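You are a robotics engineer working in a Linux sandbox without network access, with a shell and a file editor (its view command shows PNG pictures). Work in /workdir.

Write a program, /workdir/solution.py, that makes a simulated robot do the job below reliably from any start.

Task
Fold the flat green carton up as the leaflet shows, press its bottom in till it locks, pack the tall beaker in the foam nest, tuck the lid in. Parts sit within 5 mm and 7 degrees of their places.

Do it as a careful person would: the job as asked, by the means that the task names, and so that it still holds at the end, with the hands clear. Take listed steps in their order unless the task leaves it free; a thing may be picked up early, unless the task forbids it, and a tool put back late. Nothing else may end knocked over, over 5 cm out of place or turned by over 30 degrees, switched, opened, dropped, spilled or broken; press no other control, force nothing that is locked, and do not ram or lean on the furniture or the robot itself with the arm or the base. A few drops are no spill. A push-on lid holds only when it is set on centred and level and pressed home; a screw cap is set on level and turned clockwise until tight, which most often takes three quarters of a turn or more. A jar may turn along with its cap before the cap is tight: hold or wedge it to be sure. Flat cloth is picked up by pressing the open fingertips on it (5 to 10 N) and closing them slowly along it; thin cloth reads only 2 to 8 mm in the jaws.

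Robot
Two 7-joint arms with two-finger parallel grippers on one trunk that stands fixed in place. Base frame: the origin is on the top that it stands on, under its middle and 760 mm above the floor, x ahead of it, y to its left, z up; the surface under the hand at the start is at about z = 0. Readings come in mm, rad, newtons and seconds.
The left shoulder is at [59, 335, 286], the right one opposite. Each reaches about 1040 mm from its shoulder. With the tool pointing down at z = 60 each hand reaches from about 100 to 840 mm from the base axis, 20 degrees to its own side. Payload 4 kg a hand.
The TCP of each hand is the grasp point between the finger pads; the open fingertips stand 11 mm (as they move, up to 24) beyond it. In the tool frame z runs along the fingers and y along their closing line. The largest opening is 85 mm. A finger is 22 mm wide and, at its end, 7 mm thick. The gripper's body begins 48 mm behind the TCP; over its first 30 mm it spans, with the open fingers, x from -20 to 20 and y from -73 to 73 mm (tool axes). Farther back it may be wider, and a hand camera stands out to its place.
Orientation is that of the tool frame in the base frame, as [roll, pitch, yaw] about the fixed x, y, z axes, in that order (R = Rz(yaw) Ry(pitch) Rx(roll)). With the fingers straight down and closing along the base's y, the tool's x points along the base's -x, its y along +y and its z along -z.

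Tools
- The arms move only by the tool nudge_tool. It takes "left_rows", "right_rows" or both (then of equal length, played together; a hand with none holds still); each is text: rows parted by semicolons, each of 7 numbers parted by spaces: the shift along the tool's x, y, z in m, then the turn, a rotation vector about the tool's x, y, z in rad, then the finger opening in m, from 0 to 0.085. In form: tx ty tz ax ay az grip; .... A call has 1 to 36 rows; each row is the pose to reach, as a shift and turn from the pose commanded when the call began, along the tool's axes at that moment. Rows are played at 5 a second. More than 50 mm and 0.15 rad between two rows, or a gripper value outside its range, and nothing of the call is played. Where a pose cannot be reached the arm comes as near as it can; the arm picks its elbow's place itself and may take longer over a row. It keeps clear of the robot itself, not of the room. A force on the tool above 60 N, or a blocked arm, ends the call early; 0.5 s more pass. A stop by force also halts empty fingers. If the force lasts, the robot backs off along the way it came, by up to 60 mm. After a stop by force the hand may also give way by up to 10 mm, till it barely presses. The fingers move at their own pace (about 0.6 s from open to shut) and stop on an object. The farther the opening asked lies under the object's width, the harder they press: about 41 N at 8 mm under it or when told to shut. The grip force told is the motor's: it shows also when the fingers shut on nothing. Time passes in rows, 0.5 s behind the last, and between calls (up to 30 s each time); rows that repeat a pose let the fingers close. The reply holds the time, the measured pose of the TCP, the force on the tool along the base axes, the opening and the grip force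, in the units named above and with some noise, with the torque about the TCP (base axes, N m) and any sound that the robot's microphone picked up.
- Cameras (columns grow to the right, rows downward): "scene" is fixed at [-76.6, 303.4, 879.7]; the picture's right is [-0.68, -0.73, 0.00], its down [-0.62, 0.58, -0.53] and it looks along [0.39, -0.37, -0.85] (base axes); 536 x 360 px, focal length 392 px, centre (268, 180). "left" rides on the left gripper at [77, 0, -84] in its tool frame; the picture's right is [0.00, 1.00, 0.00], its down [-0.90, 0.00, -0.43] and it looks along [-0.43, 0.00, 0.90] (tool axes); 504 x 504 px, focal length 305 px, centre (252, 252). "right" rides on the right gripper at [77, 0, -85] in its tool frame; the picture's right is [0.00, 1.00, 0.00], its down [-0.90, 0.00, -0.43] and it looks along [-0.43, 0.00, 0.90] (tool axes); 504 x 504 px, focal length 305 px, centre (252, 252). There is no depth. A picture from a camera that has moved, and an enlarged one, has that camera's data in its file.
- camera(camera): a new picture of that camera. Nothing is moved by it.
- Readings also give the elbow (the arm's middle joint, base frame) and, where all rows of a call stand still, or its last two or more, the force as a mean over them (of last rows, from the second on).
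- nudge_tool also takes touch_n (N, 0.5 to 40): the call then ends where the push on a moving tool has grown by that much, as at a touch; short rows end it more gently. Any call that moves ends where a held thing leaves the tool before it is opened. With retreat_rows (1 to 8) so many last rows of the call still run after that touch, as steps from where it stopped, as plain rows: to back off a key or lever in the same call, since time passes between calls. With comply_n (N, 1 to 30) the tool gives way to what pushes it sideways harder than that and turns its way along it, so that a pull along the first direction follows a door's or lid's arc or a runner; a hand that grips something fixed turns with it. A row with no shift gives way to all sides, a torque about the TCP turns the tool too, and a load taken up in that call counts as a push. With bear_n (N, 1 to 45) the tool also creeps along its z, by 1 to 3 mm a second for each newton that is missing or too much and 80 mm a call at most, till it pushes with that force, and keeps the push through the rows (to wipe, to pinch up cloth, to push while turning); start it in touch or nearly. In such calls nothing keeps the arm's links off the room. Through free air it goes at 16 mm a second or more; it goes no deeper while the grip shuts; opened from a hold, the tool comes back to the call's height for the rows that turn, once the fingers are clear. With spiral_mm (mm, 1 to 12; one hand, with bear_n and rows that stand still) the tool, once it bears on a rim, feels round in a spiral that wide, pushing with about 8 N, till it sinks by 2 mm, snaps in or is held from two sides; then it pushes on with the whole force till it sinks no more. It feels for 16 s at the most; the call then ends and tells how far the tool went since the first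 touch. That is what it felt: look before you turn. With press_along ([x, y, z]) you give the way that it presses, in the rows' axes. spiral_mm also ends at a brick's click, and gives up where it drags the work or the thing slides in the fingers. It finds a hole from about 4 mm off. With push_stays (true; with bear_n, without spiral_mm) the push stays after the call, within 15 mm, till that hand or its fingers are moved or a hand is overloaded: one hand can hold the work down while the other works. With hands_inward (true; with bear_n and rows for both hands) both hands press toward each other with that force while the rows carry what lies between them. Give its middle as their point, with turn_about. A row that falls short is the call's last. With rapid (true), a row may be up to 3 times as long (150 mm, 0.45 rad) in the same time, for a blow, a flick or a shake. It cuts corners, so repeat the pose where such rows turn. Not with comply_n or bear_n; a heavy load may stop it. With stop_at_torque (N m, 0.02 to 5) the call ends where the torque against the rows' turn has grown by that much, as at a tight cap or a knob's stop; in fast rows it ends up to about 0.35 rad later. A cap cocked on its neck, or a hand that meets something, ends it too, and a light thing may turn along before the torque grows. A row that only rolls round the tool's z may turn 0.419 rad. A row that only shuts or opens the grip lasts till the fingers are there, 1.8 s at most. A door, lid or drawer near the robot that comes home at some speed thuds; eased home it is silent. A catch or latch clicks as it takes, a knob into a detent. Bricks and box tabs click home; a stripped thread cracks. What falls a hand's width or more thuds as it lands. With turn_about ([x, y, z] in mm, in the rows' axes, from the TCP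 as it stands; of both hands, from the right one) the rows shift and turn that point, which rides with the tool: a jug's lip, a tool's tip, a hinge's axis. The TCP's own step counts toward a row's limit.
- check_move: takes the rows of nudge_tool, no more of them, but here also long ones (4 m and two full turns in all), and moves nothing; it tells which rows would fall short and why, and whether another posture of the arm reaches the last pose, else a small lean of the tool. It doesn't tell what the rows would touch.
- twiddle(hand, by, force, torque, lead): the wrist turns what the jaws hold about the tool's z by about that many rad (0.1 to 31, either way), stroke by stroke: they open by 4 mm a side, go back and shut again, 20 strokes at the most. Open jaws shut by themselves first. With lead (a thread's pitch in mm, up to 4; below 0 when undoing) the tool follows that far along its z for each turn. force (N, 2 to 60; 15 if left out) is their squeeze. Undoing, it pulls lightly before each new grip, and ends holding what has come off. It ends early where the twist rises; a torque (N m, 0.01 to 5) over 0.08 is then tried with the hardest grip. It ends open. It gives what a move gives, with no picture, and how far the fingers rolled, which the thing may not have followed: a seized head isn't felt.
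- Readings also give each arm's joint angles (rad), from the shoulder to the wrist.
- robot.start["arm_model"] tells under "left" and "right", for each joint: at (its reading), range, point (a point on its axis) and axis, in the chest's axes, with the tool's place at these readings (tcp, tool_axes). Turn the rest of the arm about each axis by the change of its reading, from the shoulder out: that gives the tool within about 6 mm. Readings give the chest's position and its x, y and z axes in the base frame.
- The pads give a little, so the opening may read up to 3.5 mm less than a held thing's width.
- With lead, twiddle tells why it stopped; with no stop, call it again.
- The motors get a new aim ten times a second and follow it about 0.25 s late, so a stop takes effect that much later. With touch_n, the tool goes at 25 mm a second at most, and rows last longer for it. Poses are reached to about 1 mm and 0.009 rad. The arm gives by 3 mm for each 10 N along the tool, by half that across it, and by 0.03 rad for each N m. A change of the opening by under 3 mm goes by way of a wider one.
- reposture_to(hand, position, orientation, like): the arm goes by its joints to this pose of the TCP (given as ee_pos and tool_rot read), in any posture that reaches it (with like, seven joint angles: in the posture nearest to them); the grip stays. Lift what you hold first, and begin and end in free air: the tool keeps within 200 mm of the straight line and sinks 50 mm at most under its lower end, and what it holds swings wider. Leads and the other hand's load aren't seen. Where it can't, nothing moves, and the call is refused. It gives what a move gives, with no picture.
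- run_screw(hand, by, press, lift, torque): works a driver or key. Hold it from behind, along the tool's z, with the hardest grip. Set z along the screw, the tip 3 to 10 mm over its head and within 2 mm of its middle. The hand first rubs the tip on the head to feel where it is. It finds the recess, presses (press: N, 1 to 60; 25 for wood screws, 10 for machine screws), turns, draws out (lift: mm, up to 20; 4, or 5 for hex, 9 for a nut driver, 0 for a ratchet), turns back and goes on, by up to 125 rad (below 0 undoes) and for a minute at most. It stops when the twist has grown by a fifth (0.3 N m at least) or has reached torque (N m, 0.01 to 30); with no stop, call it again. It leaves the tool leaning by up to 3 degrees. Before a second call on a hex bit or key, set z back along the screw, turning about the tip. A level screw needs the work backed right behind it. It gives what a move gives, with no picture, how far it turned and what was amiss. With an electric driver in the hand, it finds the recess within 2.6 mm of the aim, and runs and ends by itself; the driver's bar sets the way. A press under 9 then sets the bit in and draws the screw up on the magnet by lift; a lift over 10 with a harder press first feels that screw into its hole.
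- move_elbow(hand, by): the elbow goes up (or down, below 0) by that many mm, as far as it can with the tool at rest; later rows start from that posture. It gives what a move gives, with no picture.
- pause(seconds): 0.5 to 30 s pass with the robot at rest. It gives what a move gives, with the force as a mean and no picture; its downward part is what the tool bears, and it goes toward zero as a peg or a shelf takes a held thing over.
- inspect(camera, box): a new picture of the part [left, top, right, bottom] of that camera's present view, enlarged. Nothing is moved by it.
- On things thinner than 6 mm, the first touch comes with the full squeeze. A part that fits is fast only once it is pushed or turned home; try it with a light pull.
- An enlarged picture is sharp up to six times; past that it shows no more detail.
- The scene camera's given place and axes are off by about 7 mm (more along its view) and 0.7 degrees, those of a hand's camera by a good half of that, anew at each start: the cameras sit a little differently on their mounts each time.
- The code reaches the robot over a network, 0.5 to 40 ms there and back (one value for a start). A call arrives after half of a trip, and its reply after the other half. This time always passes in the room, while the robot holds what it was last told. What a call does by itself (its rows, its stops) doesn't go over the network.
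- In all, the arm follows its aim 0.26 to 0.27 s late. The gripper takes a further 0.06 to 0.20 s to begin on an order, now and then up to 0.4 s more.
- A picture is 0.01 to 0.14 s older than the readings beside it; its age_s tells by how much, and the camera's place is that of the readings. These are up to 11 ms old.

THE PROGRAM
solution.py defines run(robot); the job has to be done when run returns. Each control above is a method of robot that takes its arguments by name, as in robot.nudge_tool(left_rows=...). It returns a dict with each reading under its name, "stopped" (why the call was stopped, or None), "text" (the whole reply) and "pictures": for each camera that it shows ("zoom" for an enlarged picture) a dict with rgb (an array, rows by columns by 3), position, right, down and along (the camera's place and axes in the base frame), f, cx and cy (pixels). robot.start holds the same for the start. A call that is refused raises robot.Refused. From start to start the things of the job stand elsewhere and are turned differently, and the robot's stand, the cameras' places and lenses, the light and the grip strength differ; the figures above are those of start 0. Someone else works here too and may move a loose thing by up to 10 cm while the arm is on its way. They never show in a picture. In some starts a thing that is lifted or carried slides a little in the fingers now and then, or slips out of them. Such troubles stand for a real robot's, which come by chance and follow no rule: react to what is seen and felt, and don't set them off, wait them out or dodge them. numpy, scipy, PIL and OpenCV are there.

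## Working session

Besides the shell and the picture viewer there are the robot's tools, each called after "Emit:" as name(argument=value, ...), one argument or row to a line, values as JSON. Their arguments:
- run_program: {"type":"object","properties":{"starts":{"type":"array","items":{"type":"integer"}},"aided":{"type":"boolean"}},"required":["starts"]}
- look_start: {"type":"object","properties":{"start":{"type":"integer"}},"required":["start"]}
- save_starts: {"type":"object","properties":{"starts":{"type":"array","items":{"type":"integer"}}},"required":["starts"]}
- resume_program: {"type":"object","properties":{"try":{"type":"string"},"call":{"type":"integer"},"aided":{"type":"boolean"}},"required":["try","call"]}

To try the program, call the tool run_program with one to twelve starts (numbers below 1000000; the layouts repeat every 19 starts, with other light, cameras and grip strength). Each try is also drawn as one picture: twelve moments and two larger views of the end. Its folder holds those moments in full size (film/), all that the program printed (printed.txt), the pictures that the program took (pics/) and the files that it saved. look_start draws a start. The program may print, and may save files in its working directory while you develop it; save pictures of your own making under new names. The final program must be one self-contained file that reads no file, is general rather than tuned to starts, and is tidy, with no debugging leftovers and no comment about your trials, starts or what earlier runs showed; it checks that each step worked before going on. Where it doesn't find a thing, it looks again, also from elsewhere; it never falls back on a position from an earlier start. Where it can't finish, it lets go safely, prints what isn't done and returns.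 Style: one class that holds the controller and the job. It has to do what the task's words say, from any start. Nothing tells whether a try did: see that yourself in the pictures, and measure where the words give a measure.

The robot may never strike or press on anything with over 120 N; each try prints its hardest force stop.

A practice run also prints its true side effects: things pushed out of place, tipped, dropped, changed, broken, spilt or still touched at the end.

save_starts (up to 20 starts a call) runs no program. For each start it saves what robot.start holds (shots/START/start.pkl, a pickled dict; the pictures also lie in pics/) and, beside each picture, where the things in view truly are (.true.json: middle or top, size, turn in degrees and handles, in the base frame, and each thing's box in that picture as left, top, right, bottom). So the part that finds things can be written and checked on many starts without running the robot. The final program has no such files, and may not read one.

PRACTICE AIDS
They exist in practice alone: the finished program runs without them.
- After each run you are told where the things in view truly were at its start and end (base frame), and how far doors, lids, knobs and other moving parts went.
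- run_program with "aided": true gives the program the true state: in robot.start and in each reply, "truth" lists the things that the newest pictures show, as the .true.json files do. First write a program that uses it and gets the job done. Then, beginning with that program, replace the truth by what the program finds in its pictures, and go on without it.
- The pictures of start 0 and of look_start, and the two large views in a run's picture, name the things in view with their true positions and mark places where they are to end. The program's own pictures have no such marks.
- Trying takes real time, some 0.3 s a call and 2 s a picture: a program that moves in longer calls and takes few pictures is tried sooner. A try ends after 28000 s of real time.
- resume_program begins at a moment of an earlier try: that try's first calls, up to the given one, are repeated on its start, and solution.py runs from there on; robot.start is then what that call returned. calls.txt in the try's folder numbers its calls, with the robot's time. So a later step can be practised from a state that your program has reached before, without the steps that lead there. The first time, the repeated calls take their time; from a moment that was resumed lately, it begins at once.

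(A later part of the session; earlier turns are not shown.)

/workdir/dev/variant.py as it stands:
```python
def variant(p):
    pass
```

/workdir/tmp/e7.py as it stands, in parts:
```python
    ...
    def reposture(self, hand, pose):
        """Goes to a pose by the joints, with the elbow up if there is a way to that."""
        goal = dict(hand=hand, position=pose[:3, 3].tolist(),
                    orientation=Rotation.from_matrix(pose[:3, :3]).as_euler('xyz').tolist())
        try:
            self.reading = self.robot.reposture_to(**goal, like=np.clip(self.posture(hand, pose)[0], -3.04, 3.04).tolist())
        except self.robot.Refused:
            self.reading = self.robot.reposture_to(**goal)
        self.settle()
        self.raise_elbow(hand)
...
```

```bash
cd /workdir && cat mk.sh && cat tmp/ed.py
```

```text
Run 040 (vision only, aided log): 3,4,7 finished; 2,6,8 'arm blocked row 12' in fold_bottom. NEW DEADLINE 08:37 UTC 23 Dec
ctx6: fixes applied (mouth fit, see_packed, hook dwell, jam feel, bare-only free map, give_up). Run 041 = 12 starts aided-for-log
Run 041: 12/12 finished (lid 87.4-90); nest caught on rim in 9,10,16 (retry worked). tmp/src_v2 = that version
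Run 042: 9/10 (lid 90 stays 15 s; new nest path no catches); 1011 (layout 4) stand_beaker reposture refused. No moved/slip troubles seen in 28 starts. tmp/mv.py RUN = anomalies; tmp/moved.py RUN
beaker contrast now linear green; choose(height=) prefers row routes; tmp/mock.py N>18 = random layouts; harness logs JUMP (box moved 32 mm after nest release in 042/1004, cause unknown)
#!/bin/bash
# usage: mk.sh dev <most setbacks> [until] [resume pkl] | mk.sh final
cd /workdir
if [ "$1" = final ]; then cat src/[0-9]*.py > solution.py; exit; fi
{ cat src/[0-8]*.py dev/harness.py dev/variant.py; echo "MOST=$2; UNTIL='$3'; RESUME='$4'"; } > solution.py
python3 -m py_compile solution.py && rm -rf __pycache__
def sub(name, *pairs):
    f='/workdir/src/'+name; s=open(f).read()
    for a,b in zip(pairs[::2],pairs[1::2]):
        assert a in s, (name,a[:60])
        s=s.replace(a,b)
    open(f,'w').write(s)
def method(name, title, text):
    import re
    f='/workdir/src/'+name; s=open(f).read()
    m=re.search(r'(    @staticmethod\n)?    def %s\(.*?(?=\n    def |\n    @|\n    # ---|\Z)'%title, s, re.S); assert m, title
    open(f,'w').write(s[:m.start()]+text.strip('\n')+'\n'+s[m.end():])
```

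```bash
cd /workdir && python3 - <<'E'
s=open('tmp/e7.py').read()
s=s.replace('''        """Goes to a pose by the joints, with the elbow up if there is a way to that."""''','''        \\"\\"\\"Goes to a pose by the joints, with the elbow up if there is a way to that.\\"\\"\\"''')
open('tmp/e7.py','w').write(s)
E
python3 tmp/e7.py && cat src/00_head.py src/10_motion.py
```

```text
"""Folds the green carton, locks its bottom, packs nest and beaker and tucks the lid in.

Lengths are in mm and angles in degrees. A pose is a 4 x 4 matrix in the robot's base frame.
The carton's frame lies in the middle of its printed front wall: x runs across that wall,
y towards the lid and z out of the carton.
"""
import collections
import itertools
from types import SimpleNamespace

import cv2
import numpy as np
from scipy.optimize import least_squares
from scipy.spatial import ConvexHull
from scipy.spatial.transform import Rotation

X, Y, Z = np.eye(3)
HANDS = ('left', 'right')


def sin(angle):
    return np.sin(np.radians(angle))


def cos(angle):
    return np.cos(np.radians(angle))


def unit(vectors):
    vectors = np.asarray(vectors, float)
    return vectors / (np.linalg.norm(vectors, axis=-1, keepdims=True) + 1e-12)


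def heading(vector):
    return np.degrees(np.arctan2(vector[1], vector[0]))


def angle_between(a, b):
    return np.degrees(np.arccos(np.clip(unit(a) @ unit(b), -1, 1)))


def shift(*offset):
    pose = np.eye(4)
    pose[:3, 3] = np.hstack(offset)
    return pose


def spin(vector):
    """The turn by a rotation vector given in degrees."""
    pose = np.eye(4)
    pose[:3, :3] = cv2.Rodrigues(np.radians(np.asarray(vector, float)))[0]
    return pose


def turn_of(pose):
    """The rotation vector of a pose, in degrees."""
    return np.degrees(Rotation.from_matrix(pose[:3, :3]).as_rotvec())


def aimed(z, y):
    """The turn whose z axis is z and whose y axis is nearest to y."""
    z = unit(z)
    y = unit(y - z * np.dot(y, z))
    pose = np.eye(4)
    pose[:3, :3] = np.column_stack([np.cross(y, z), y, z])
    return pose


def downward(yaw):
    """Fingers straight down, the hand's camera on the side that this heading points to."""
    return spin(Z * yaw) @ aimed(-Z, -Y)


def placed(position, pose):
    pose = pose.copy()
    pose[:3, 3] = position
    return pose


def inverse(pose):
    return np.linalg.inv(pose)


def carried(pose, points):
    return np.asarray(points, float) @ pose[:3, :3].T + pose[:3, 3]


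def model(pose, angles=None):
    """A thing's pose and, for the carton, the angles of its folds."""
    return SimpleNamespace(pose=pose, angles=dict(angles or {}))


def tip_reach(opening):
    """How far the fingertips stand beyond the TCP at an opening."""
    return 11 + 57 * (np.cos(np.arcsin(opening / 114 - 0.1045)) - 0.766)


def project(view, points):
    """Pixels (as array indices) of points given in the base frame."""
    local = (points - view.pose[:3, 3]) @ view.pose[:3, :3]
    return local[..., :2] / np.maximum(local[..., 2:], 1) * view.focal + view.centre


def rays(view, pixels):
    flat = (np.asarray(pixels, float) - view.centre) / view.focal
    return np.concatenate([flat, np.ones(flat.shape[:-1] + (1,))], -1) @ view.pose[:3, :3].T


def sample(image, pixels):
    """Bilinear look-up, zero outside of the image."""
    pixels = np.float32(np.atleast_2d(pixels))
    grid = pixels if pixels.ndim == 3 else pixels[None]
    values = cv2.remap(image, grid, None, cv2.INTER_LINEAR)
    return values if pixels.ndim == 3 else values[0]


def inside(polygon, points):
    """Which points lie in a polygon."""
    x, y = points[..., :1], points[..., 1:2]
    (x0, y0), (x1, y1) = polygon.T, np.roll(polygon, 1, 0).T
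    return (((y0 > y) != (y1 > y)) & (x < x0 + (y - y0) * (x1 - x0) / (y1 - y0 + 1e-9))).sum(-1) % 2 == 1


def edge_normals(pixels, along, outward):
    """Unit normals of edges through pixels and along, pointing to the side of outward."""
    normals = unit(along - pixels)[:, ::-1] * [1, -1]
    return normals * np.sign(((outward - pixels) * normals).sum(1, keepdims=True))


def find_edges(image, pixels, normals, reach):
    """Offset along each normal at which the image drops most steeply, and the size of that drop."""
    steps = np.arange(-reach - 2, reach + 2.1, 0.5)
    line = pixels[:, None] + normals[:, None] * steps[:, None]
    along = (normals[:, ::-1] * [1.5, -1.5])[:, None]
    profile = sum(sample(image, line + side * along) for side in (-1, 0, 1)) / 3
    drop = profile[:, :-6] - profile[:, 6:]
    middle = steps[3:-3]
    best = 1 + (drop * (1 - 0.4 * (middle / (reach + 1)) ** 2))[:, 1:-1].argmax(1)
    slope = profile[:, :-1] - profile[:, 1:]
    near = best[:, None] + np.arange(6)
    weight = np.maximum(np.take_along_axis(slope, near, 1), 0) ** 2 + 1e-12
    offset = (weight * (steps[near] + 0.25)).sum(1) / weight.sum(1)
    return offset, drop[np.arange(len(best)), best]


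def outline(*corners):
    """A flat polygon's points, at most 5 mm apart."""
    corners = np.array([(x, y, 0) for x, y in corners], float)
    return np.vstack([np.linspace(a, b, int(np.linalg.norm(b - a) / 5) + 1, endpoint=False)
                      for a, b in zip(corners, np.roll(corners, -1, 0))])


def mirrored(*corners):
    """The outline of which these corners are the right half."""
    return outline(*corners, *((-x, y) for x, y in corners[::-1]))


RING = np.array([(cos(angle), sin(angle), 0) for angle in range(0, 360, 8)])
SHAPES = {
    'front': mirrored((54, -60), (54, 60)),
    'side': mirrored((49, -60), (49, 60)),
    'notched': mirrored((53.6, 0), (53.1, -66.6), (27.2, -66.6), (27.2, -42.9)),
    'hook1': outline((-45.8, 0), (47.4, 0), (46.9, -47.3), (9, -47.3), (9, -29.5)),
    'tongue': mirrored((52.7, 0), (26.4, -49), (24.9, -64)),
    'dust1': outline((-45.5, 0), (46.3, 0), (27.2, 40.6), (-40.7, 40.6)),
    'lid': mirrored((54, 0), (54, 98.5)),
    'tuck': mirrored((53, 0), (53, 10), (45.5, 18)),
    'nest': mirrored((51.2, -46.5), (51.2, 46.5)),
    'hole': RING * 31,
    'beaker': np.vstack([RING * radius + height * Z for radius, height in ((29, 46), (27.5, -36), (23, -46))])}
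SHAPES.update(hook2=SHAPES['hook1'] * [-1, 1, 1], dust2=SHAPES['dust1'] * [-1, 1, 1])


class Setback(Exception):
    """A step did not work; the job looks at what there is and carries on from there."""


class Packer:
    """Controller and job."""

    MOUNT = shift(76.8, 0, -84.6) @ aimed([-0.4298, 0, 0.9029], np.array([-0.9029, 0, -0.4298]))
    CRUISE = 300
    WIDTHS = {'carton': (15, 21, 29), 'nest': (8, 11, 20), 'beaker': (48, 53, 60), 'tipped beaker': (48, 52, 60)}
    PARK = {'left': shift(480, 420, 400) @ downward(20), 'right': shift(380, -400, 400) @ downward(-20)}
    AIR = shift(418, -45, 415) @ spin(Z * 175)
    HULL = np.array([[0, 0, -20, 14], [0, 0, -65, 36], [0, 0, -120, 42], [0, 0, -190, 50], [0, 0, -260, 55],
                     [0, 0, -320, 60], [80, 0, -95, 26]], float)
    TABLE = np.stack(np.meshgrid(np.arange(40, 640, 5.), np.arange(-400, 640, 5.), 0, indexing='ij'), -1)[:, :, 0]
    FOOTPRINT = np.array([(-152, 178), (-42, 178), (-42, 103), (55, 103), (55, -126), (-126, -126), (-152, -110)], float)

    def __init__(self, robot):
        self.robot = robot
        self.reading = robot.start
        self.arms = robot.start['arm_model']
        self.chest = np.array(robot.start['chest position'], float)
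        self.aim = {hand: self.measured(hand) for hand in HANDS}
        self.grip = {hand: 85.0 for hand in HANDS}
        self.correction = {hand: np.eye(4) for hand in HANDS}
        self.table_colour = {}
        self.carton = self.nest = self.beaker = self.free = None
        self.holding = {hand: None for hand in HANDS}
        self.held = np.eye(4)
        self.packed, self.doubted = [], None
        self.creased = self.finished = False
        self.tries = collections.Counter()

    # ------------------------------------------------------------------ readings and rows

    def measured(self, hand):
        pose = shift(self.reading[hand + '_ee_pos'])
        pose[:3, :3] = Rotation.from_euler('xyz', self.reading[hand + '_tool_rot']).as_matrix()
        return pose

    def joints(self, hand):
        return np.array(self.reading[hand + '_joint angles'], float)

    def opening(self, hand):
        return self.reading[hand + '_opening']

    def force(self, hand):
        return np.array(self.reading.get(hand + '_mean force', self.reading[hand + '_wrist_force']), float)

    def settle(self, seconds=0.5):
        """Lets the arms come to rest and takes where they are as what they were told."""
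        self.reading = self.robot.pause(seconds=seconds)
        for hand in HANDS:
            if np.linalg.norm(self.force(hand)) < 3:
                self.aim[hand] = self.measured(hand)

    @staticmethod
    def between(start, goal, speed, turn):
        """Evenly spaced poses from start (left out) to goal, at most speed mm and turn degrees apart."""
        way, vector = goal[:3, 3] - start[:3, 3], turn_of(inverse(start) @ goal)
        count = max(1, int(np.ceil(max(np.linalg.norm(way) / speed, np.linalg.norm(vector) / turn) - 1e-6)))
        return [shift(way * part) @ start @ spin(vector * part) for part in np.arange(1, count + 1) / count]

    def rows(self, hand, steps, speed, turn):
        """A step is a pose, an opening or a pair of both."""
        pose, grip, rows = self.aim[hand], self.grip[hand], []
        for step in steps:
            goal, grip = step if isinstance(step, tuple) else (pose, step) if np.isscalar(step) else (step, grip)
            rows += [(stop, grip) for stop in self.between(pose, goal, speed, turn)]
            pose = goal
        return rows

    def play(self, steps, speed=45, turn=8.2, **options):
        """Moves the hands through their steps together. Returns why that was stopped, or None."""
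        rows = {hand: self.rows(hand, own, speed, turn) for hand, own in steps.items()}
        count = max(map(len, rows.values()))
        rows = {hand: own + own[-1:] * (count - len(own)) for hand, own in rows.items()}
        while count:
            changes = {hand: [inverse(self.aim[hand]) @ pose for pose, _ in own[:36]] for hand, own in rows.items()}
            size = min(next((k for k, change in enumerate(own) if np.trace(change) < 0.12), len(own))
                       for own in changes.values())
            texts = {hand + '_rows': '; '.join(
                ' '.join('%.5f' % value for value in (*change[:3, 3] / 1000, *np.radians(turn_of(change)), grip / 1000))
                for change, (_, grip) in zip(changes[hand][:size], own)) for hand, own in rows.items()}
            self.reading = self.robot.nudge_tool(**texts, **options)
            for hand, own in rows.items():
                self.aim[hand], self.grip[hand] = own[size - 1]
                del own[:size]
            count -= size
            why = self.reading['stopped']
            if not why and any(np.linalg.norm((self.measured(h) - self.aim[h])[:3, 3]) > 15 for h in rows):
                why = 'a row fell short'
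            if why:
                self.reading = self.robot.pause(seconds=0.5)
                for hand in rows:
                    self.aim[hand] = self.measured(hand)
                    if self.reading[hand + '_finger_force'] < 3:
                        self.grip[hand] = float(np.clip(self.opening(hand), 0, 85))
                return why
        return None

    def move(self, hand, *steps, **options):
        """A move that is meant to run to its end."""
        why = self.play({hand: steps}, **options)
        if why:
            raise Setback('the %s hand was stopped: %s' % (hand, why))

    def feel(self, hand, *steps, limit, speed=5, **options):
        """A slow move that ends at a touch of limit newtons. Tells whether there was one."""
        why = self.play({hand: steps}, speed=speed, touch_n=limit, **options)
        if why and 'force' not in why:
            raise Setback('the %s hand was stopped: %s' % (hand, why))
        return bool(why)

    def arrive(self, hand, pose, **options):
        """Goes to a pose and takes out what is left of the error there."""
        self.move(hand, pose, pose, **options)
        self.settle()
        self.move(hand, pose)

    # ------------------------------------------------------------------ planning

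    def chain(self, hand, joints):
        """The tool's pose and the joints' points and axes."""
        arm, pose, points, axes = self.arms[hand], shift(self.chest), [], []
        for axis, point, zero, angle in zip(arm['axis'], arm['point'], arm['at'], joints):
            points.append(pose[:3, :3] @ point + pose[:3, 3])
            axes.append(pose[:3, :3] @ axis)
            link = spin(np.multiply(axis, np.degrees(angle - zero)))
            link[:3, 3] = point - link[:3, :3] @ point
            pose = pose @ link
        tool = shift(arm['tcp'])
        tool[:3, :3] = np.transpose(arm['tool_axes'])
        return pose @ tool, np.array(points), np.array(axes)

    def joint_step(self, hand, joints, goal, rise=0.0):
        """The least change of the joints towards a pose, raising the elbow too, and the error before it."""
        tool, points, axes = self.chain(hand, joints)
        error = np.r_[(goal - tool)[:3, 3] / 300, np.radians(turn_of(goal @ inverse(tool)))]
        jacobian = np.vstack([np.cross(axes, tool[:3, 3] - points).T / 300, axes.T])
        solver = jacobian.T @ np.linalg.inv(jacobian @ jacobian.T + 1e-3 * np.eye(6))
        lift = np.r_[np.cross(axes[:3], points[3] - points[:3])[:, 2] / 300 * rise, np.zeros(4)]
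        step = solver @ error + lift - solver @ jacobian @ lift
        return step * min(1, 0.4 / (abs(step).max() + 1e-9)), np.linalg.norm(error) * 300

    def margin(self, hand, joints):
        """How far the joints are from their limits, and the elbow from straight, in radians."""
        low, high = np.transpose(self.arms[hand]['range'])
        return min((np.minimum(joints - low, high - joints) * [1, 1, 1, 2.5, 1, 2, 0.5]).min(), joints[3] - 0.3)

    def posture(self, hand, pose):
        """Joints that reach a pose with the elbow up, and their margin (below 0 if none do)."""
        wrist = carried(pose, -309 * Z) - self.shoulder(hand)
        joints = np.array([np.radians(heading(wrist)) * (-1 if hand == 'left' else 1), 0.5, 0, 1.6, 0, 1.2, 0])
        for count in range(36):
            step, error = self.joint_step(hand, joints, pose, rise=0.6 * (count < 30))
            joints = (joints + step + np.pi) % (2 * np.pi) - np.pi
        return joints, self.margin(hand, joints) - error / 20

    def shoulder(self, hand):
        return self.chest + self.arms[hand]['point'][1]

    def follow(self, hand, joints, poses):
        """The joints after these poses, as the controller would move them, and the least margin on the way."""
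        worst = np.inf
        for pose in poses:
            for _ in range(3):
                step, error = self.joint_step(hand, joints, pose)
                joints = joints + step
            worst = min(worst, self.margin(hand, joints) - error / 50)
        return joints, worst

    def raise_elbow(self, hand):
        """Turns the elbow back to the top if it has swung out."""
        _, points, _ = self.chain(hand, self.joints(hand))
        line = unit(points[5] - points[1])
        out, top = (way - line * (way @ line) for way in (points[3] - points[1], Z))
        if angle_between(out, top) > 12:
            self.reading = self.robot.move_elbow(hand=hand, by=300)

    def lifted(self, hand, pose, height, reach=670):
        """A pose raised to a height, or as near to that as the arm's length allows."""
        wrist = carried(pose, -309 * Z) - self.shoulder(hand)
        spare = np.sqrt(max(0, reach ** 2 - wrist[:2] @ wrist[:2])) - wrist[2]
        return shift(Z * max(0, min(height - pose[2, 3], spare))) @ pose

    def route(self, hand, goal, height, lead):
        """Poses up to a height, across and down to the goal, rolling the way that the wrist can go.

        All but the roll is done within the first part of the way across that lead tells."""
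        start = self.aim[hand]
        first, last = self.lifted(hand, start, height), self.lifted(hand, goal, height)
        way, change = (last - first)[:3, 3], inverse(first) @ last
        swing = unit(np.cross(Z, change[:3, 2])) * angle_between(Z, change[:3, 2])
        roll = turn_of(spin(-swing) @ change)[2]
        rise = self.between(start, first, 44, 8) if first[2, 3] > start[2, 3] else []
        descent = self.between(last, goal, 35, 8) if last[2, 3] > goal[2, 3] else []
        best = (-0.03, None)
        for twist in sorted((roll - 360, roll, roll + 360), key=abs):
            count = int(max(np.linalg.norm(way) / 44 / lead, np.hypot(twist, np.linalg.norm(swing) / lead) / 7.5)) + 1
            poses = rise + [shift(way * min(1, part / lead)) @ first @ spin(swing * min(1, part / lead))
                            @ spin(Z * twist * part) for part in np.arange(1, count + 1) / count] + descent
            best = max(best, (self.follow(hand, self.joints(hand), poses)[1], poses), key=lambda route: route[0])
            if best[0] > 0.06:
                break
        return best[1], first, last

    def travel(self, hand, goal, grip=None, height=CRUISE, lead=1.0):
        """Takes a hand to a pose through the free air above the work."""
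        poses, first, last = self.route(hand, goal, height, lead)
        if poses is None:
            self.move(hand, first)
            self.raise_elbow(hand)
            poses, first, last = self.route(hand, goal, height, lead)
        if poses is None:
            self.reposture(hand, last)
            poses = [last, goal]
        self.move(hand, *poses[:-1], (poses[-1], self.grip[hand] if grip is None else grip), turn=8.5)
        self.raise_elbow(hand)

    def reposture(self, hand, pose):
        """Goes to a pose by the joints, with the elbow up if there is a way to that."""
        goal = dict(hand=hand, position=pose[:3, 3].tolist(),
                    orientation=Rotation.from_matrix(pose[:3, :3]).as_euler('xyz').tolist())
        try:
            self.reading = self.robot.reposture_to(**goal, like=np.clip(self.posture(hand, pose)[0], -3.04, 3.04).tolist())
        except self.robot.Refused:
            self.reading = self.robot.reposture_to(**goal)
        self.settle()
        self.raise_elbow(hand)

    def clearance(self, pose, opening, ignore=()):
        """The least gap between a hand at this pose and the table, the room and the things of the job."""
        knuckles = [[0, side * (opening / 3 + 24), -50, 20] for side in (-1, 1)]
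        hull = np.vstack([self.HULL, knuckles])
        points, radii = carried(pose, hull[:, :3]), hull[:, 3]
        x, y, z = points.T
        gaps = [z, 570 - y, np.maximum(0.9 * (470 + 0.45 * z - x), z - 285), np.hypot(x, y) - 50]
        for name, centre, radius, top in self.obstacles():
            if name not in ignore:
                aside = np.hypot(x - centre[0], y - centre[1]) - radius
                gaps.append(np.where((aside > 0) & (z > top), np.hypot(aside, z - top), np.maximum(aside, z - top)))
        return (np.array(gaps) - radii).min()

    def obstacles(self):
        """Upright cylinders round the things of the job: name, middle, radius and top."""
        found = []
        if self.nest is not None:
            found.append(('nest', self.nest[:3, 3], 62, self.nest[2, 3] + 26))
        if self.beaker is not None:
            found.append(('beaker', self.beaker[:3, 3], 30, self.beaker[2, 3] + 46))
        if self.carton is not None and self.standing():
            found += [('box', self.box(across, front, 0)[:3, 3], 34, 165) for across in (-34, 34) for front in (-22, 22)]
            found += [('lid', self.box(across, -54, 0)[:3, 3], 20, 240) for across in (-40, 0, 40)]
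        return found

    def choose(self, hand, options, opening, ignore=(), wanted=0.22, height=None):
        """Of (cost, pose, data) the cheapest that the arm reaches, with gaps and joint margins counted in.

        With a height to travel at, a pose costs more if the arm would have to change its posture for it."""
        rated = sorted(((cost + 2 * max(0, 25 - self.clearance(pose, opening, ignore)), pose, data)
                        for cost, pose, data in options if self.in_reach(hand, pose)), key=lambda option: option[0])
        best = (np.inf, None, None)
        for cost, pose, data in rated:
            if cost >= best[0]:
                break
            margin = self.posture(hand, pose)[1]
            cost += 500 * max(0, wanted - margin)
            if margin > 0.02 and cost < best[0]:
                cost += 20 * (height is not None and self.route(hand, pose, height, 1)[0] is None)
                best = min(best, (cost, pose, data), key=lambda option: option[0])
        if best[1] is None:
            raise Setback('the %s arm finds no way to reach there' % hand)
        return best[1:]

    def in_reach(self, hand, pose):
        return 280 < np.linalg.norm(carried(pose, -309 * Z) - self.shoulder(hand)) < 718

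    def viewpoint(self, target, along, right, distance, above=14):
        """The tool's pose that shows the target so many degrees above the picture's middle."""
        along = unit(along)
        camera = shift(target - along * distance) @ aimed(along, np.cross(along, right)) @ spin(-above * X)
        return camera @ inverse(self.MOUNT)
```

```bash
cd /workdir && export OMP_NUM_THREADS=1 OPENBLAS_NUM_THREADS=1; (timeout 500 python3 tmp/mock.py $(seq 19 38) > tmp/o1 2>&1 &) ; (timeout 500 python3 tmp/mock.py $(seq 39 58) > tmp/o2 2>&1 &) ; cat src/30_job.py | head -270
```

```text
    # ------------------------------------------------------------------ the flat carton

    def survey(self):
        """Looks over the table with both hands from four sides each, from other places each time."""
        offset = np.array([(0, 0, 0), (-50, 70, 0), (40, -70, 0)])[(self.tries['survey'] - 1) % 3]
        targets, views = {'left': offset + (360, 270, 0), 'right': offset + (350, -80, 0)}, []
        outward = {'left': 1, 'right': -1}
        wound = {hand: -outward[hand] * np.sign(self.joints(hand)[6]) for hand in HANDS}
        for yaw, ahead, aside, distance in ((115, 0, 0, 385), (70, 18, 0, 340), (25, 0, 0, 400), (-20, 0, 15, 350)):
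            poses = {hand: shift(targets[hand]) @ spin([-aside * outward[hand], ahead, 0]) @ shift(Z * distance)
                     @ downward(heading(targets[hand] - self.shoulder(hand)) + yaw * wound[hand]) for hand in HANDS}
            if not views:
                for hand in HANDS:
                    self.travel(hand, poses[hand], 85, height=360)
            self.play({hand: [pose] for hand, pose in poses.items()})
            for hand in HANDS:
                self.raise_elbow(hand)
            self.reading = self.robot.pause(seconds=0.5)
            views += [self.look(hand) for hand in HANDS]
        for hand, own in zip(HANDS, (views[::2], views[1::2])):
            if hand not in self.table_colour:
                self.balance(own)
                self.calibrate([self.develop(view) for view in own])
        self.find_things([self.develop(view) for view in views])
        self.free = self.free_table(views)

    @staticmethod
    def leg_grip(pose, side, tilt):
        """The hand on the edges of the notched flap's inner leg, its fingertips just over the table."""
        spot = carried(pose, (-40.2, -119.5 + 0.2 * max(0, tilt), 0))
        return (shift(spot[:2], 1.4 + 11 * sin(abs(tilt))) @ spin(Z * heading(pose[:3, 0])) @ spin(X * tilt)
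                @ aimed(-Z, side * X) @ shift(-24 * Z))

    def plan_pick(self, ways):
        """The grip on the flat carton and which of these ways it should be slid before."""
        pose, options = self.carton.pose, []
        rim = carried(pose, [np.r_[a + (b - a) * part, 0] for a, b in zip(self.FOOTPRINT, np.roll(self.FOOTPRINT, 1, 0))
                             for part in (0, 1 / 3, 2 / 3)])
        for way in ways:
            length = np.linalg.norm(way)
            swept = self.room(self.free, rim + np.linspace(0, 1, 9)[:, None, None] * way)
            crowding = np.maximum(0, np.minimum(swept[0], 12) - swept).max(0).sum()
            for side, tilt in itertools.product((1, -1), (0, -8, 8, -15, 15, -22, 22)):
                cost = 30 * (length > 0) + 0.3 * length + 5 * crowding + 0.1 * tilt ** 2 + 15 * (side < 0)
                options.append((cost, shift(way) @ self.leg_grip(pose, side, tilt), (way, side, tilt)))
        return self.choose('left', options, 48)[1]

    def slide_carton(self, way):
        """Slides the flat carton with two fingertips pressed on it."""
        pose, options = self.carton.pose, []
        for spot, yaw, lean in itertools.product(((-45, 0), (-100, 0), (-100, 70), (0, 0)), range(0, 360, 45),
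                                                 (0, 12, 24)):
            middle = carried(pose, (*spot, 0)) * [1, 1, 0]
            tool = shift(middle) @ downward(yaw) @ spin(Y * lean) @ shift(-tip_reach(60) * Z)
            if self.in_reach('left', shift(way) @ tool):
                options.append((lean + 0.3 * np.hypot(spot[0] + 45, spot[1]), tool, None))
        tool, _ = self.choose('left', options, 60, height=200)
        self.travel('left', shift(Z * 25) @ tool, 60, height=200)
        if not self.feel('left', shift(-2 * Z) @ tool, limit=4, speed=3):
            raise Setback('the fingertips did not meet the carton')
        self.move('left', shift(way) @ self.aim['left'], speed=10, bear_n=5,
                  press_along=(-tool[2, :3]).tolist())
        self.settle()
        self.move('left', shift(Z * 120) @ self.aim['left'])
        self.carton.pose = shift(way) @ pose

    def inspect_flat(self):
        """Looks at the flat carton from above and measures where it lies."""
        middle = carried(self.carton.pose, (-45, 0, 0))
        options = [(abs(lean) + 0.1 * angle_between(downward(yaw)[:3, 0], self.aim['left'][:3, 0]),
                    self.viewpoint(middle, spin(Y * lean)[:3, :3] @ -Z, downward(yaw)[:3, 1], 380), None)
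                   for yaw in range(0, 360, 45) for lean in (0, 15, 30)]
        self.travel('left', self.choose('left', options, 85, height=200)[0], 85, height=200)
        self.see_carton([self.look('left')], 'lying')

    def grasp(self, hand, kind):
        self.move(hand, *[self.WIDTHS[kind][0]] * 3)
        self.holding[hand] = kind
        if not self.holds(hand):
            raise Setback('the fingers did not get the %s' % kind)

    def holds(self, hand):
        """Whether the hand still has what it took. The carton's wall is too thin to be felt, so it is looked for."""
        if hand == 'right' and self.holding[hand] == 'carton':
            return (self.look(hand).evidence['carton'] > 0).mean() > 0.035
        _, least, most = self.WIDTHS[self.holding[hand]]
        return least < self.opening(hand) < most

    def pick_carton(self):
        self.travel('right', self.AIR @ shift(-30, 200, 110) @ spin(X * 45) @ aimed(-Y, Z), 70)
        ways = [np.array([x, y, 0.]) for x in range(-90, 240, 15) for y in range(-90, 91, 30)]
        for attempt in range(4):
            way, side, tilt = self.plan_pick(ways if attempt < 3 else [np.zeros(3)])
            if not way.any():
                break
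            self.slide_carton(way)
            self.inspect_flat()
        self.travel('left', shift(Z * 70) @ self.leg_grip(self.carton.pose, side, tilt), 48, height=200)
        self.settle()
        self.see_carton([self.look('left')], 'lying')
        grip = self.leg_grip(self.carton.pose, side, tilt)
        self.arrive('left', shift(Z * 14) @ grip, speed=20)
        if self.feel('left', shift(Z * 0.5) @ grip, limit=5):
            raise Setback('the fingers met something over the table')
        self.grasp('left', 'carton')
        held = inverse(self.carton.pose) @ self.aim['left']
        self.move('left', shift(Z * 60) @ self.aim['left'], speed=15)
        self.move('left', self.lifted('left', grip, 415), speed=35)
        goal = self.AIR @ shift(-60 * Y) @ spin(9 * X) @ shift(60 * Y) @ held
        self.raise_elbow('left')
        self.travel('left', placed((390, 110, 420), self.AIR @ held), lead=0.4)
        self.move('left', goal, turn=5)
        self.carton.pose = self.AIR.copy()
        self.carton.angles.update(tube=10, notched=9)

    # ------------------------------------------------------------------ the tube and its bottom

    def entry(self, across, depth, level, pitch, opening):
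        """The right hand with the tip of its lower pad so deep in the tube's open end."""
        return (self.carton.pose @ shift(across, 60 - depth, level) @ spin(X * pitch)
                @ aimed(-Y, Z) @ shift(0, opening / 2, -tip_reach(opening)), opening)

    def open_tube(self):
        """The right hand pries the tube open with a finger, slides it into the corner, which squares it, and grips."""
        self.travel('right', *self.entry(-30, -85, 90, 16, 70), height=480)
        self.settle()
        views = [self.look('right')]
        self.move('right', self.entry(-30, -70, 25, 16, 70), speed=25)
        self.settle()
        self.see_carton(views + [self.look('right')], 'lifted')
        self.move('right', self.entry(-30, -35, 20, 35, 36), speed=20)
        self.arrive('right', self.entry(-30, -10, 3, 35, 36)[0], speed=10)
        self.move('right', self.entry(-30, 0, -5, 35, 36), self.entry(-30, 26, -21, 35, 36), speed=5)
        self.move('right', *(self.entry(-30, 32 * cos(pitch), -2.5 - 32 * sin(pitch), pitch, 8 + 40 * sin(pitch))
                             for pitch in (28, 21, 14, 7, 0)), speed=5, turn=3.6)
        self.move('right', self.entry(-30, 60, -2.5, 0, 6), self.entry(30, 60, -2.5, 0, 6), speed=7)
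        self.move('right', self.entry(38, 60, -2, 0, 5), speed=3)
        self.feel('right', self.entry(45.5, 60, -2, 0, 5), limit=3, speed=1.5)
        self.move('right', 0, 0, 0)
        self.see_carton([self.look(hand) for hand in HANDS], 'held', dict(tube=89, dust1=-15), dict(tube=20))
        if self.carton.angles['tube'] < 75:
            self.carton.angles.update(tube=10, dust1=0)
            raise Setback('the tube did not open')
        self.holding.update(left=None, right='carton')
        self.move('left', 44, 44)
        self.move('left', shift(0, 55, 35) @ self.aim['left'], speed=20)
        self.carton.angles.update(notched=3)

    def poke(self, across, out, level):
        """The left hand's shut fingers pointing at the bottom, their tip so far out of it."""
        return self.carton.pose @ shift(across, -60 - out - 23.5, level) @ aimed(Y, X)

    def check_bottom(self, *guesses):
        """Measures the held carton from its bottom end and turns it back if it has moved in the grip."""
        views = [self.look('right')]
        for pose in (self.poke(0, 115, -70), self.poke(0, 100, -10) @ spin(Y * -10)):
            self.move('left', (pose, 0), speed=30)
            self.settle()
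            views.append(self.look('left'))
        self.see_carton(views, 'held', *guesses)
        if np.linalg.norm(turn_of(inverse(self.AIR) @ self.carton.pose)) > 5:
            self.move('left', self.poke(0, 130, -10))
            self.move('right', self.AIR @ inverse(self.carton.pose) @ self.aim['right'], speed=10, turn=3)
            self.carton.pose = self.AIR.copy()

    def fold_notched(self):
        """Pushes the notched flap into the tube in line with the right hand's grip, then creases it from its middle."""
        arc = [self.poke(36 * np.clip((135 - angle) / 30, 0, 1), radius * cos(angle), 11 - radius * sin(angle))
               for angle in range(0, 136, 15) for radius in [38 if angle < 110 else 32]]
        self.move('left', self.poke(36, 115, 22), self.poke(36, 46, 22), speed=30)
        self.move('left', *arc[:6])
        self.move('left', *arc[6:8], speed=4)
        self.move('left', *arc[8:], arc[-1], arc[-1], speed=10)
        self.note('notched')
        self.move('left', self.poke(0, 0, -40), self.poke(0, 80, -40), speed=20)

    def fold_hook(self, side):
        arc = [self.poke(side * (59 - 32 * sin(angle) - 14 * np.clip(angle / 60 - 1, 0, 1)), 32 * cos(angle), -76)
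               for angle in range(0, 166, 15)]
        self.move('left', self.poke(side * 72, 78, -76), self.poke(side * 72, 32, -76), speed=25)
        self.move('left', *arc, arc[-1], arc[-1], speed=8)
        self.reading = self.robot.pause(seconds=5)
        self.note('hook')
        self.move('left', arc[-3], arc[-5], self.poke(side * 18, 78, -76), speed=20)

    def press_tongue(self, depth):
        """Folds the tongue over the hooked flaps and presses the bottom in until the tab slips under the notch.

        Tells whether the tongue got past the hooked flaps."""
        arc = [self.poke(12, 48 * cos(angle), 48 * sin(angle) - 108) for angle in range(0, 91, 10)]
        self.move('left', self.poke(12, 85, -118), self.poke(12, 48, -118), speed=25)
        if self.feel('left', *arc[:5], limit=8, speed=4):
            self.note('jam')
            self.move('left', self.poke(12, 85, -118), speed=15)
            return False
        self.note('t40')
        self.move('left', *arc[5:], speed=8)
        self.feel('left', self.poke(12, -depth, -60), limit=12, speed=3)
        self.note('tongue')
        self.move('left', self.poke(12, 40, -60), speed=15)
        return True

    def fold_bottom(self):
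        """Folds the four flaps in the leaflet's order, each until it is seen to stay."""
        self.travel('left', self.poke(0, 130, 0), 0)
        self.check_bottom()
        presses, passed = [24, 24, 22, 20, 18], True
        for _ in range(10):
            folds = self.carton.angles
            if folds['tongue'] > 80:
                return
            slack = [side for side, name in ((1, 'hook1'), (-1, 'hook2')) if folds[name] < (74 if passed else 180)]
            if folds['notched'] < 65:
                self.fold_notched()
                self.check_bottom(*(dict(notched=angle) for angle in (40, 96, 165)))
            elif slack and folds['tongue'] < 25:
                for side in slack:
                    self.fold_hook(side)
                passed = True
                self.check_bottom(*(dict(notched=100, hook1=one, hook2=other) for one, other in ((86, 86), (40, 86), (86, 40))))
            elif presses:
                passed = self.press_tongue(presses.pop())
                self.check_bottom(dict(notched=100, hook1=84, hook2=84, tongue=48 if passed else 10),
                                  dict(notched=91, hook1=91, hook2=91, tongue=91))
        if self.carton.angles['tongue'] <= 80:
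            raise Setback('the bottom did not lock')

    def box_spots(self, spots):
        """A cost for each spot on the table as a place for the box."""
        outline = np.array([(x, y, 0) for x in np.linspace(-56, 56, 15) for y in np.linspace(-51, 51, 15)])
        room = self.room(self.free, spots[:, None] + outline).min(1)
        costs = 0.05 * abs(spots - [385, 210, 0]).sum(1) - np.minimum(room, 40) - 4 * np.minimum(room, 10)
        for thing in (self.nest, self.beaker):
            costs += 0.5 * np.maximum(0, 180 - np.linalg.norm((spots - thing[:3, 3])[:, :2], axis=1))
        return costs

    def stand_box(self):
        """Sets the box down on bare table, its front to the left."""
        held = inverse(self.carton.pose) @ self.aim['right']
        spots = np.array([(x, y, 0) for x in range(340, 431, 15) for y in range(65, 290, 5)], float)
        boxes = [shift(spot + [0, 49, 60.5]) @ aimed(Y, Z) for spot in spots]
        options = [(cost, shift(Z * 15) @ box @ held, box) for cost, box in zip(self.box_spots(spots), boxes)]
        above, box = self.choose('right', options, 0, wanted=0.1)
        self.travel('left', shift(Y * (box[1, 3] - 250)) @ self.PARK['left'], 85, height=400)
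        self.travel('right', placed((350, min(20, box[1, 3] - 170), 390), above), lead=0.35)
        self.move('right', *(self.lifted('right', shift(-back * Y) @ above, 200 + back, 708) for back in (120, 80, 40, 0)),
                  speed=30)
        self.arrive('right', above, speed=20)
        self.feel('right', shift(-20 * Z) @ above, limit=2, speed=3)
        self.note('down')
        self.holding['right'] = None
        self.carton.pose = box
        self.move('right', 16, 16)
        free = shift(14 * X) @ self.aim['right']
        lean = spin(unit(np.cross(Z, self.shoulder('right') - free[:3, 3])) * 14)
        self.move('right', free, 50, placed(free[:3, 3] + 30 * Z, lean @ free), placed(free[:3, 3] + 95 * Z, lean @ free),
                  placed(free[:3, 3] + 170 * Z, lean @ lean @ free), speed=15, turn=5)
        self.travel('right', self.PARK['right'], 85, height=380)
        self.carton.angles.update(tube=90, notched=90, hook1=90, hook2=90, tongue=90, dust1=-8)
        self.inspect_box()

    # ------------------------------------------------------------------ packing

    def box(self, across, front, up, turn=None):
        """A pose over the standing box, from the middle of its rim. The fingers point down and close front to back."""
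        return self.carton.pose @ shift(across, 60.5 + up, front - 49) @ (aimed(-Y, -Z) if turn is None else turn)

    def inspect_box(self, *guesses):
        """Looks into the standing box from its front."""
```

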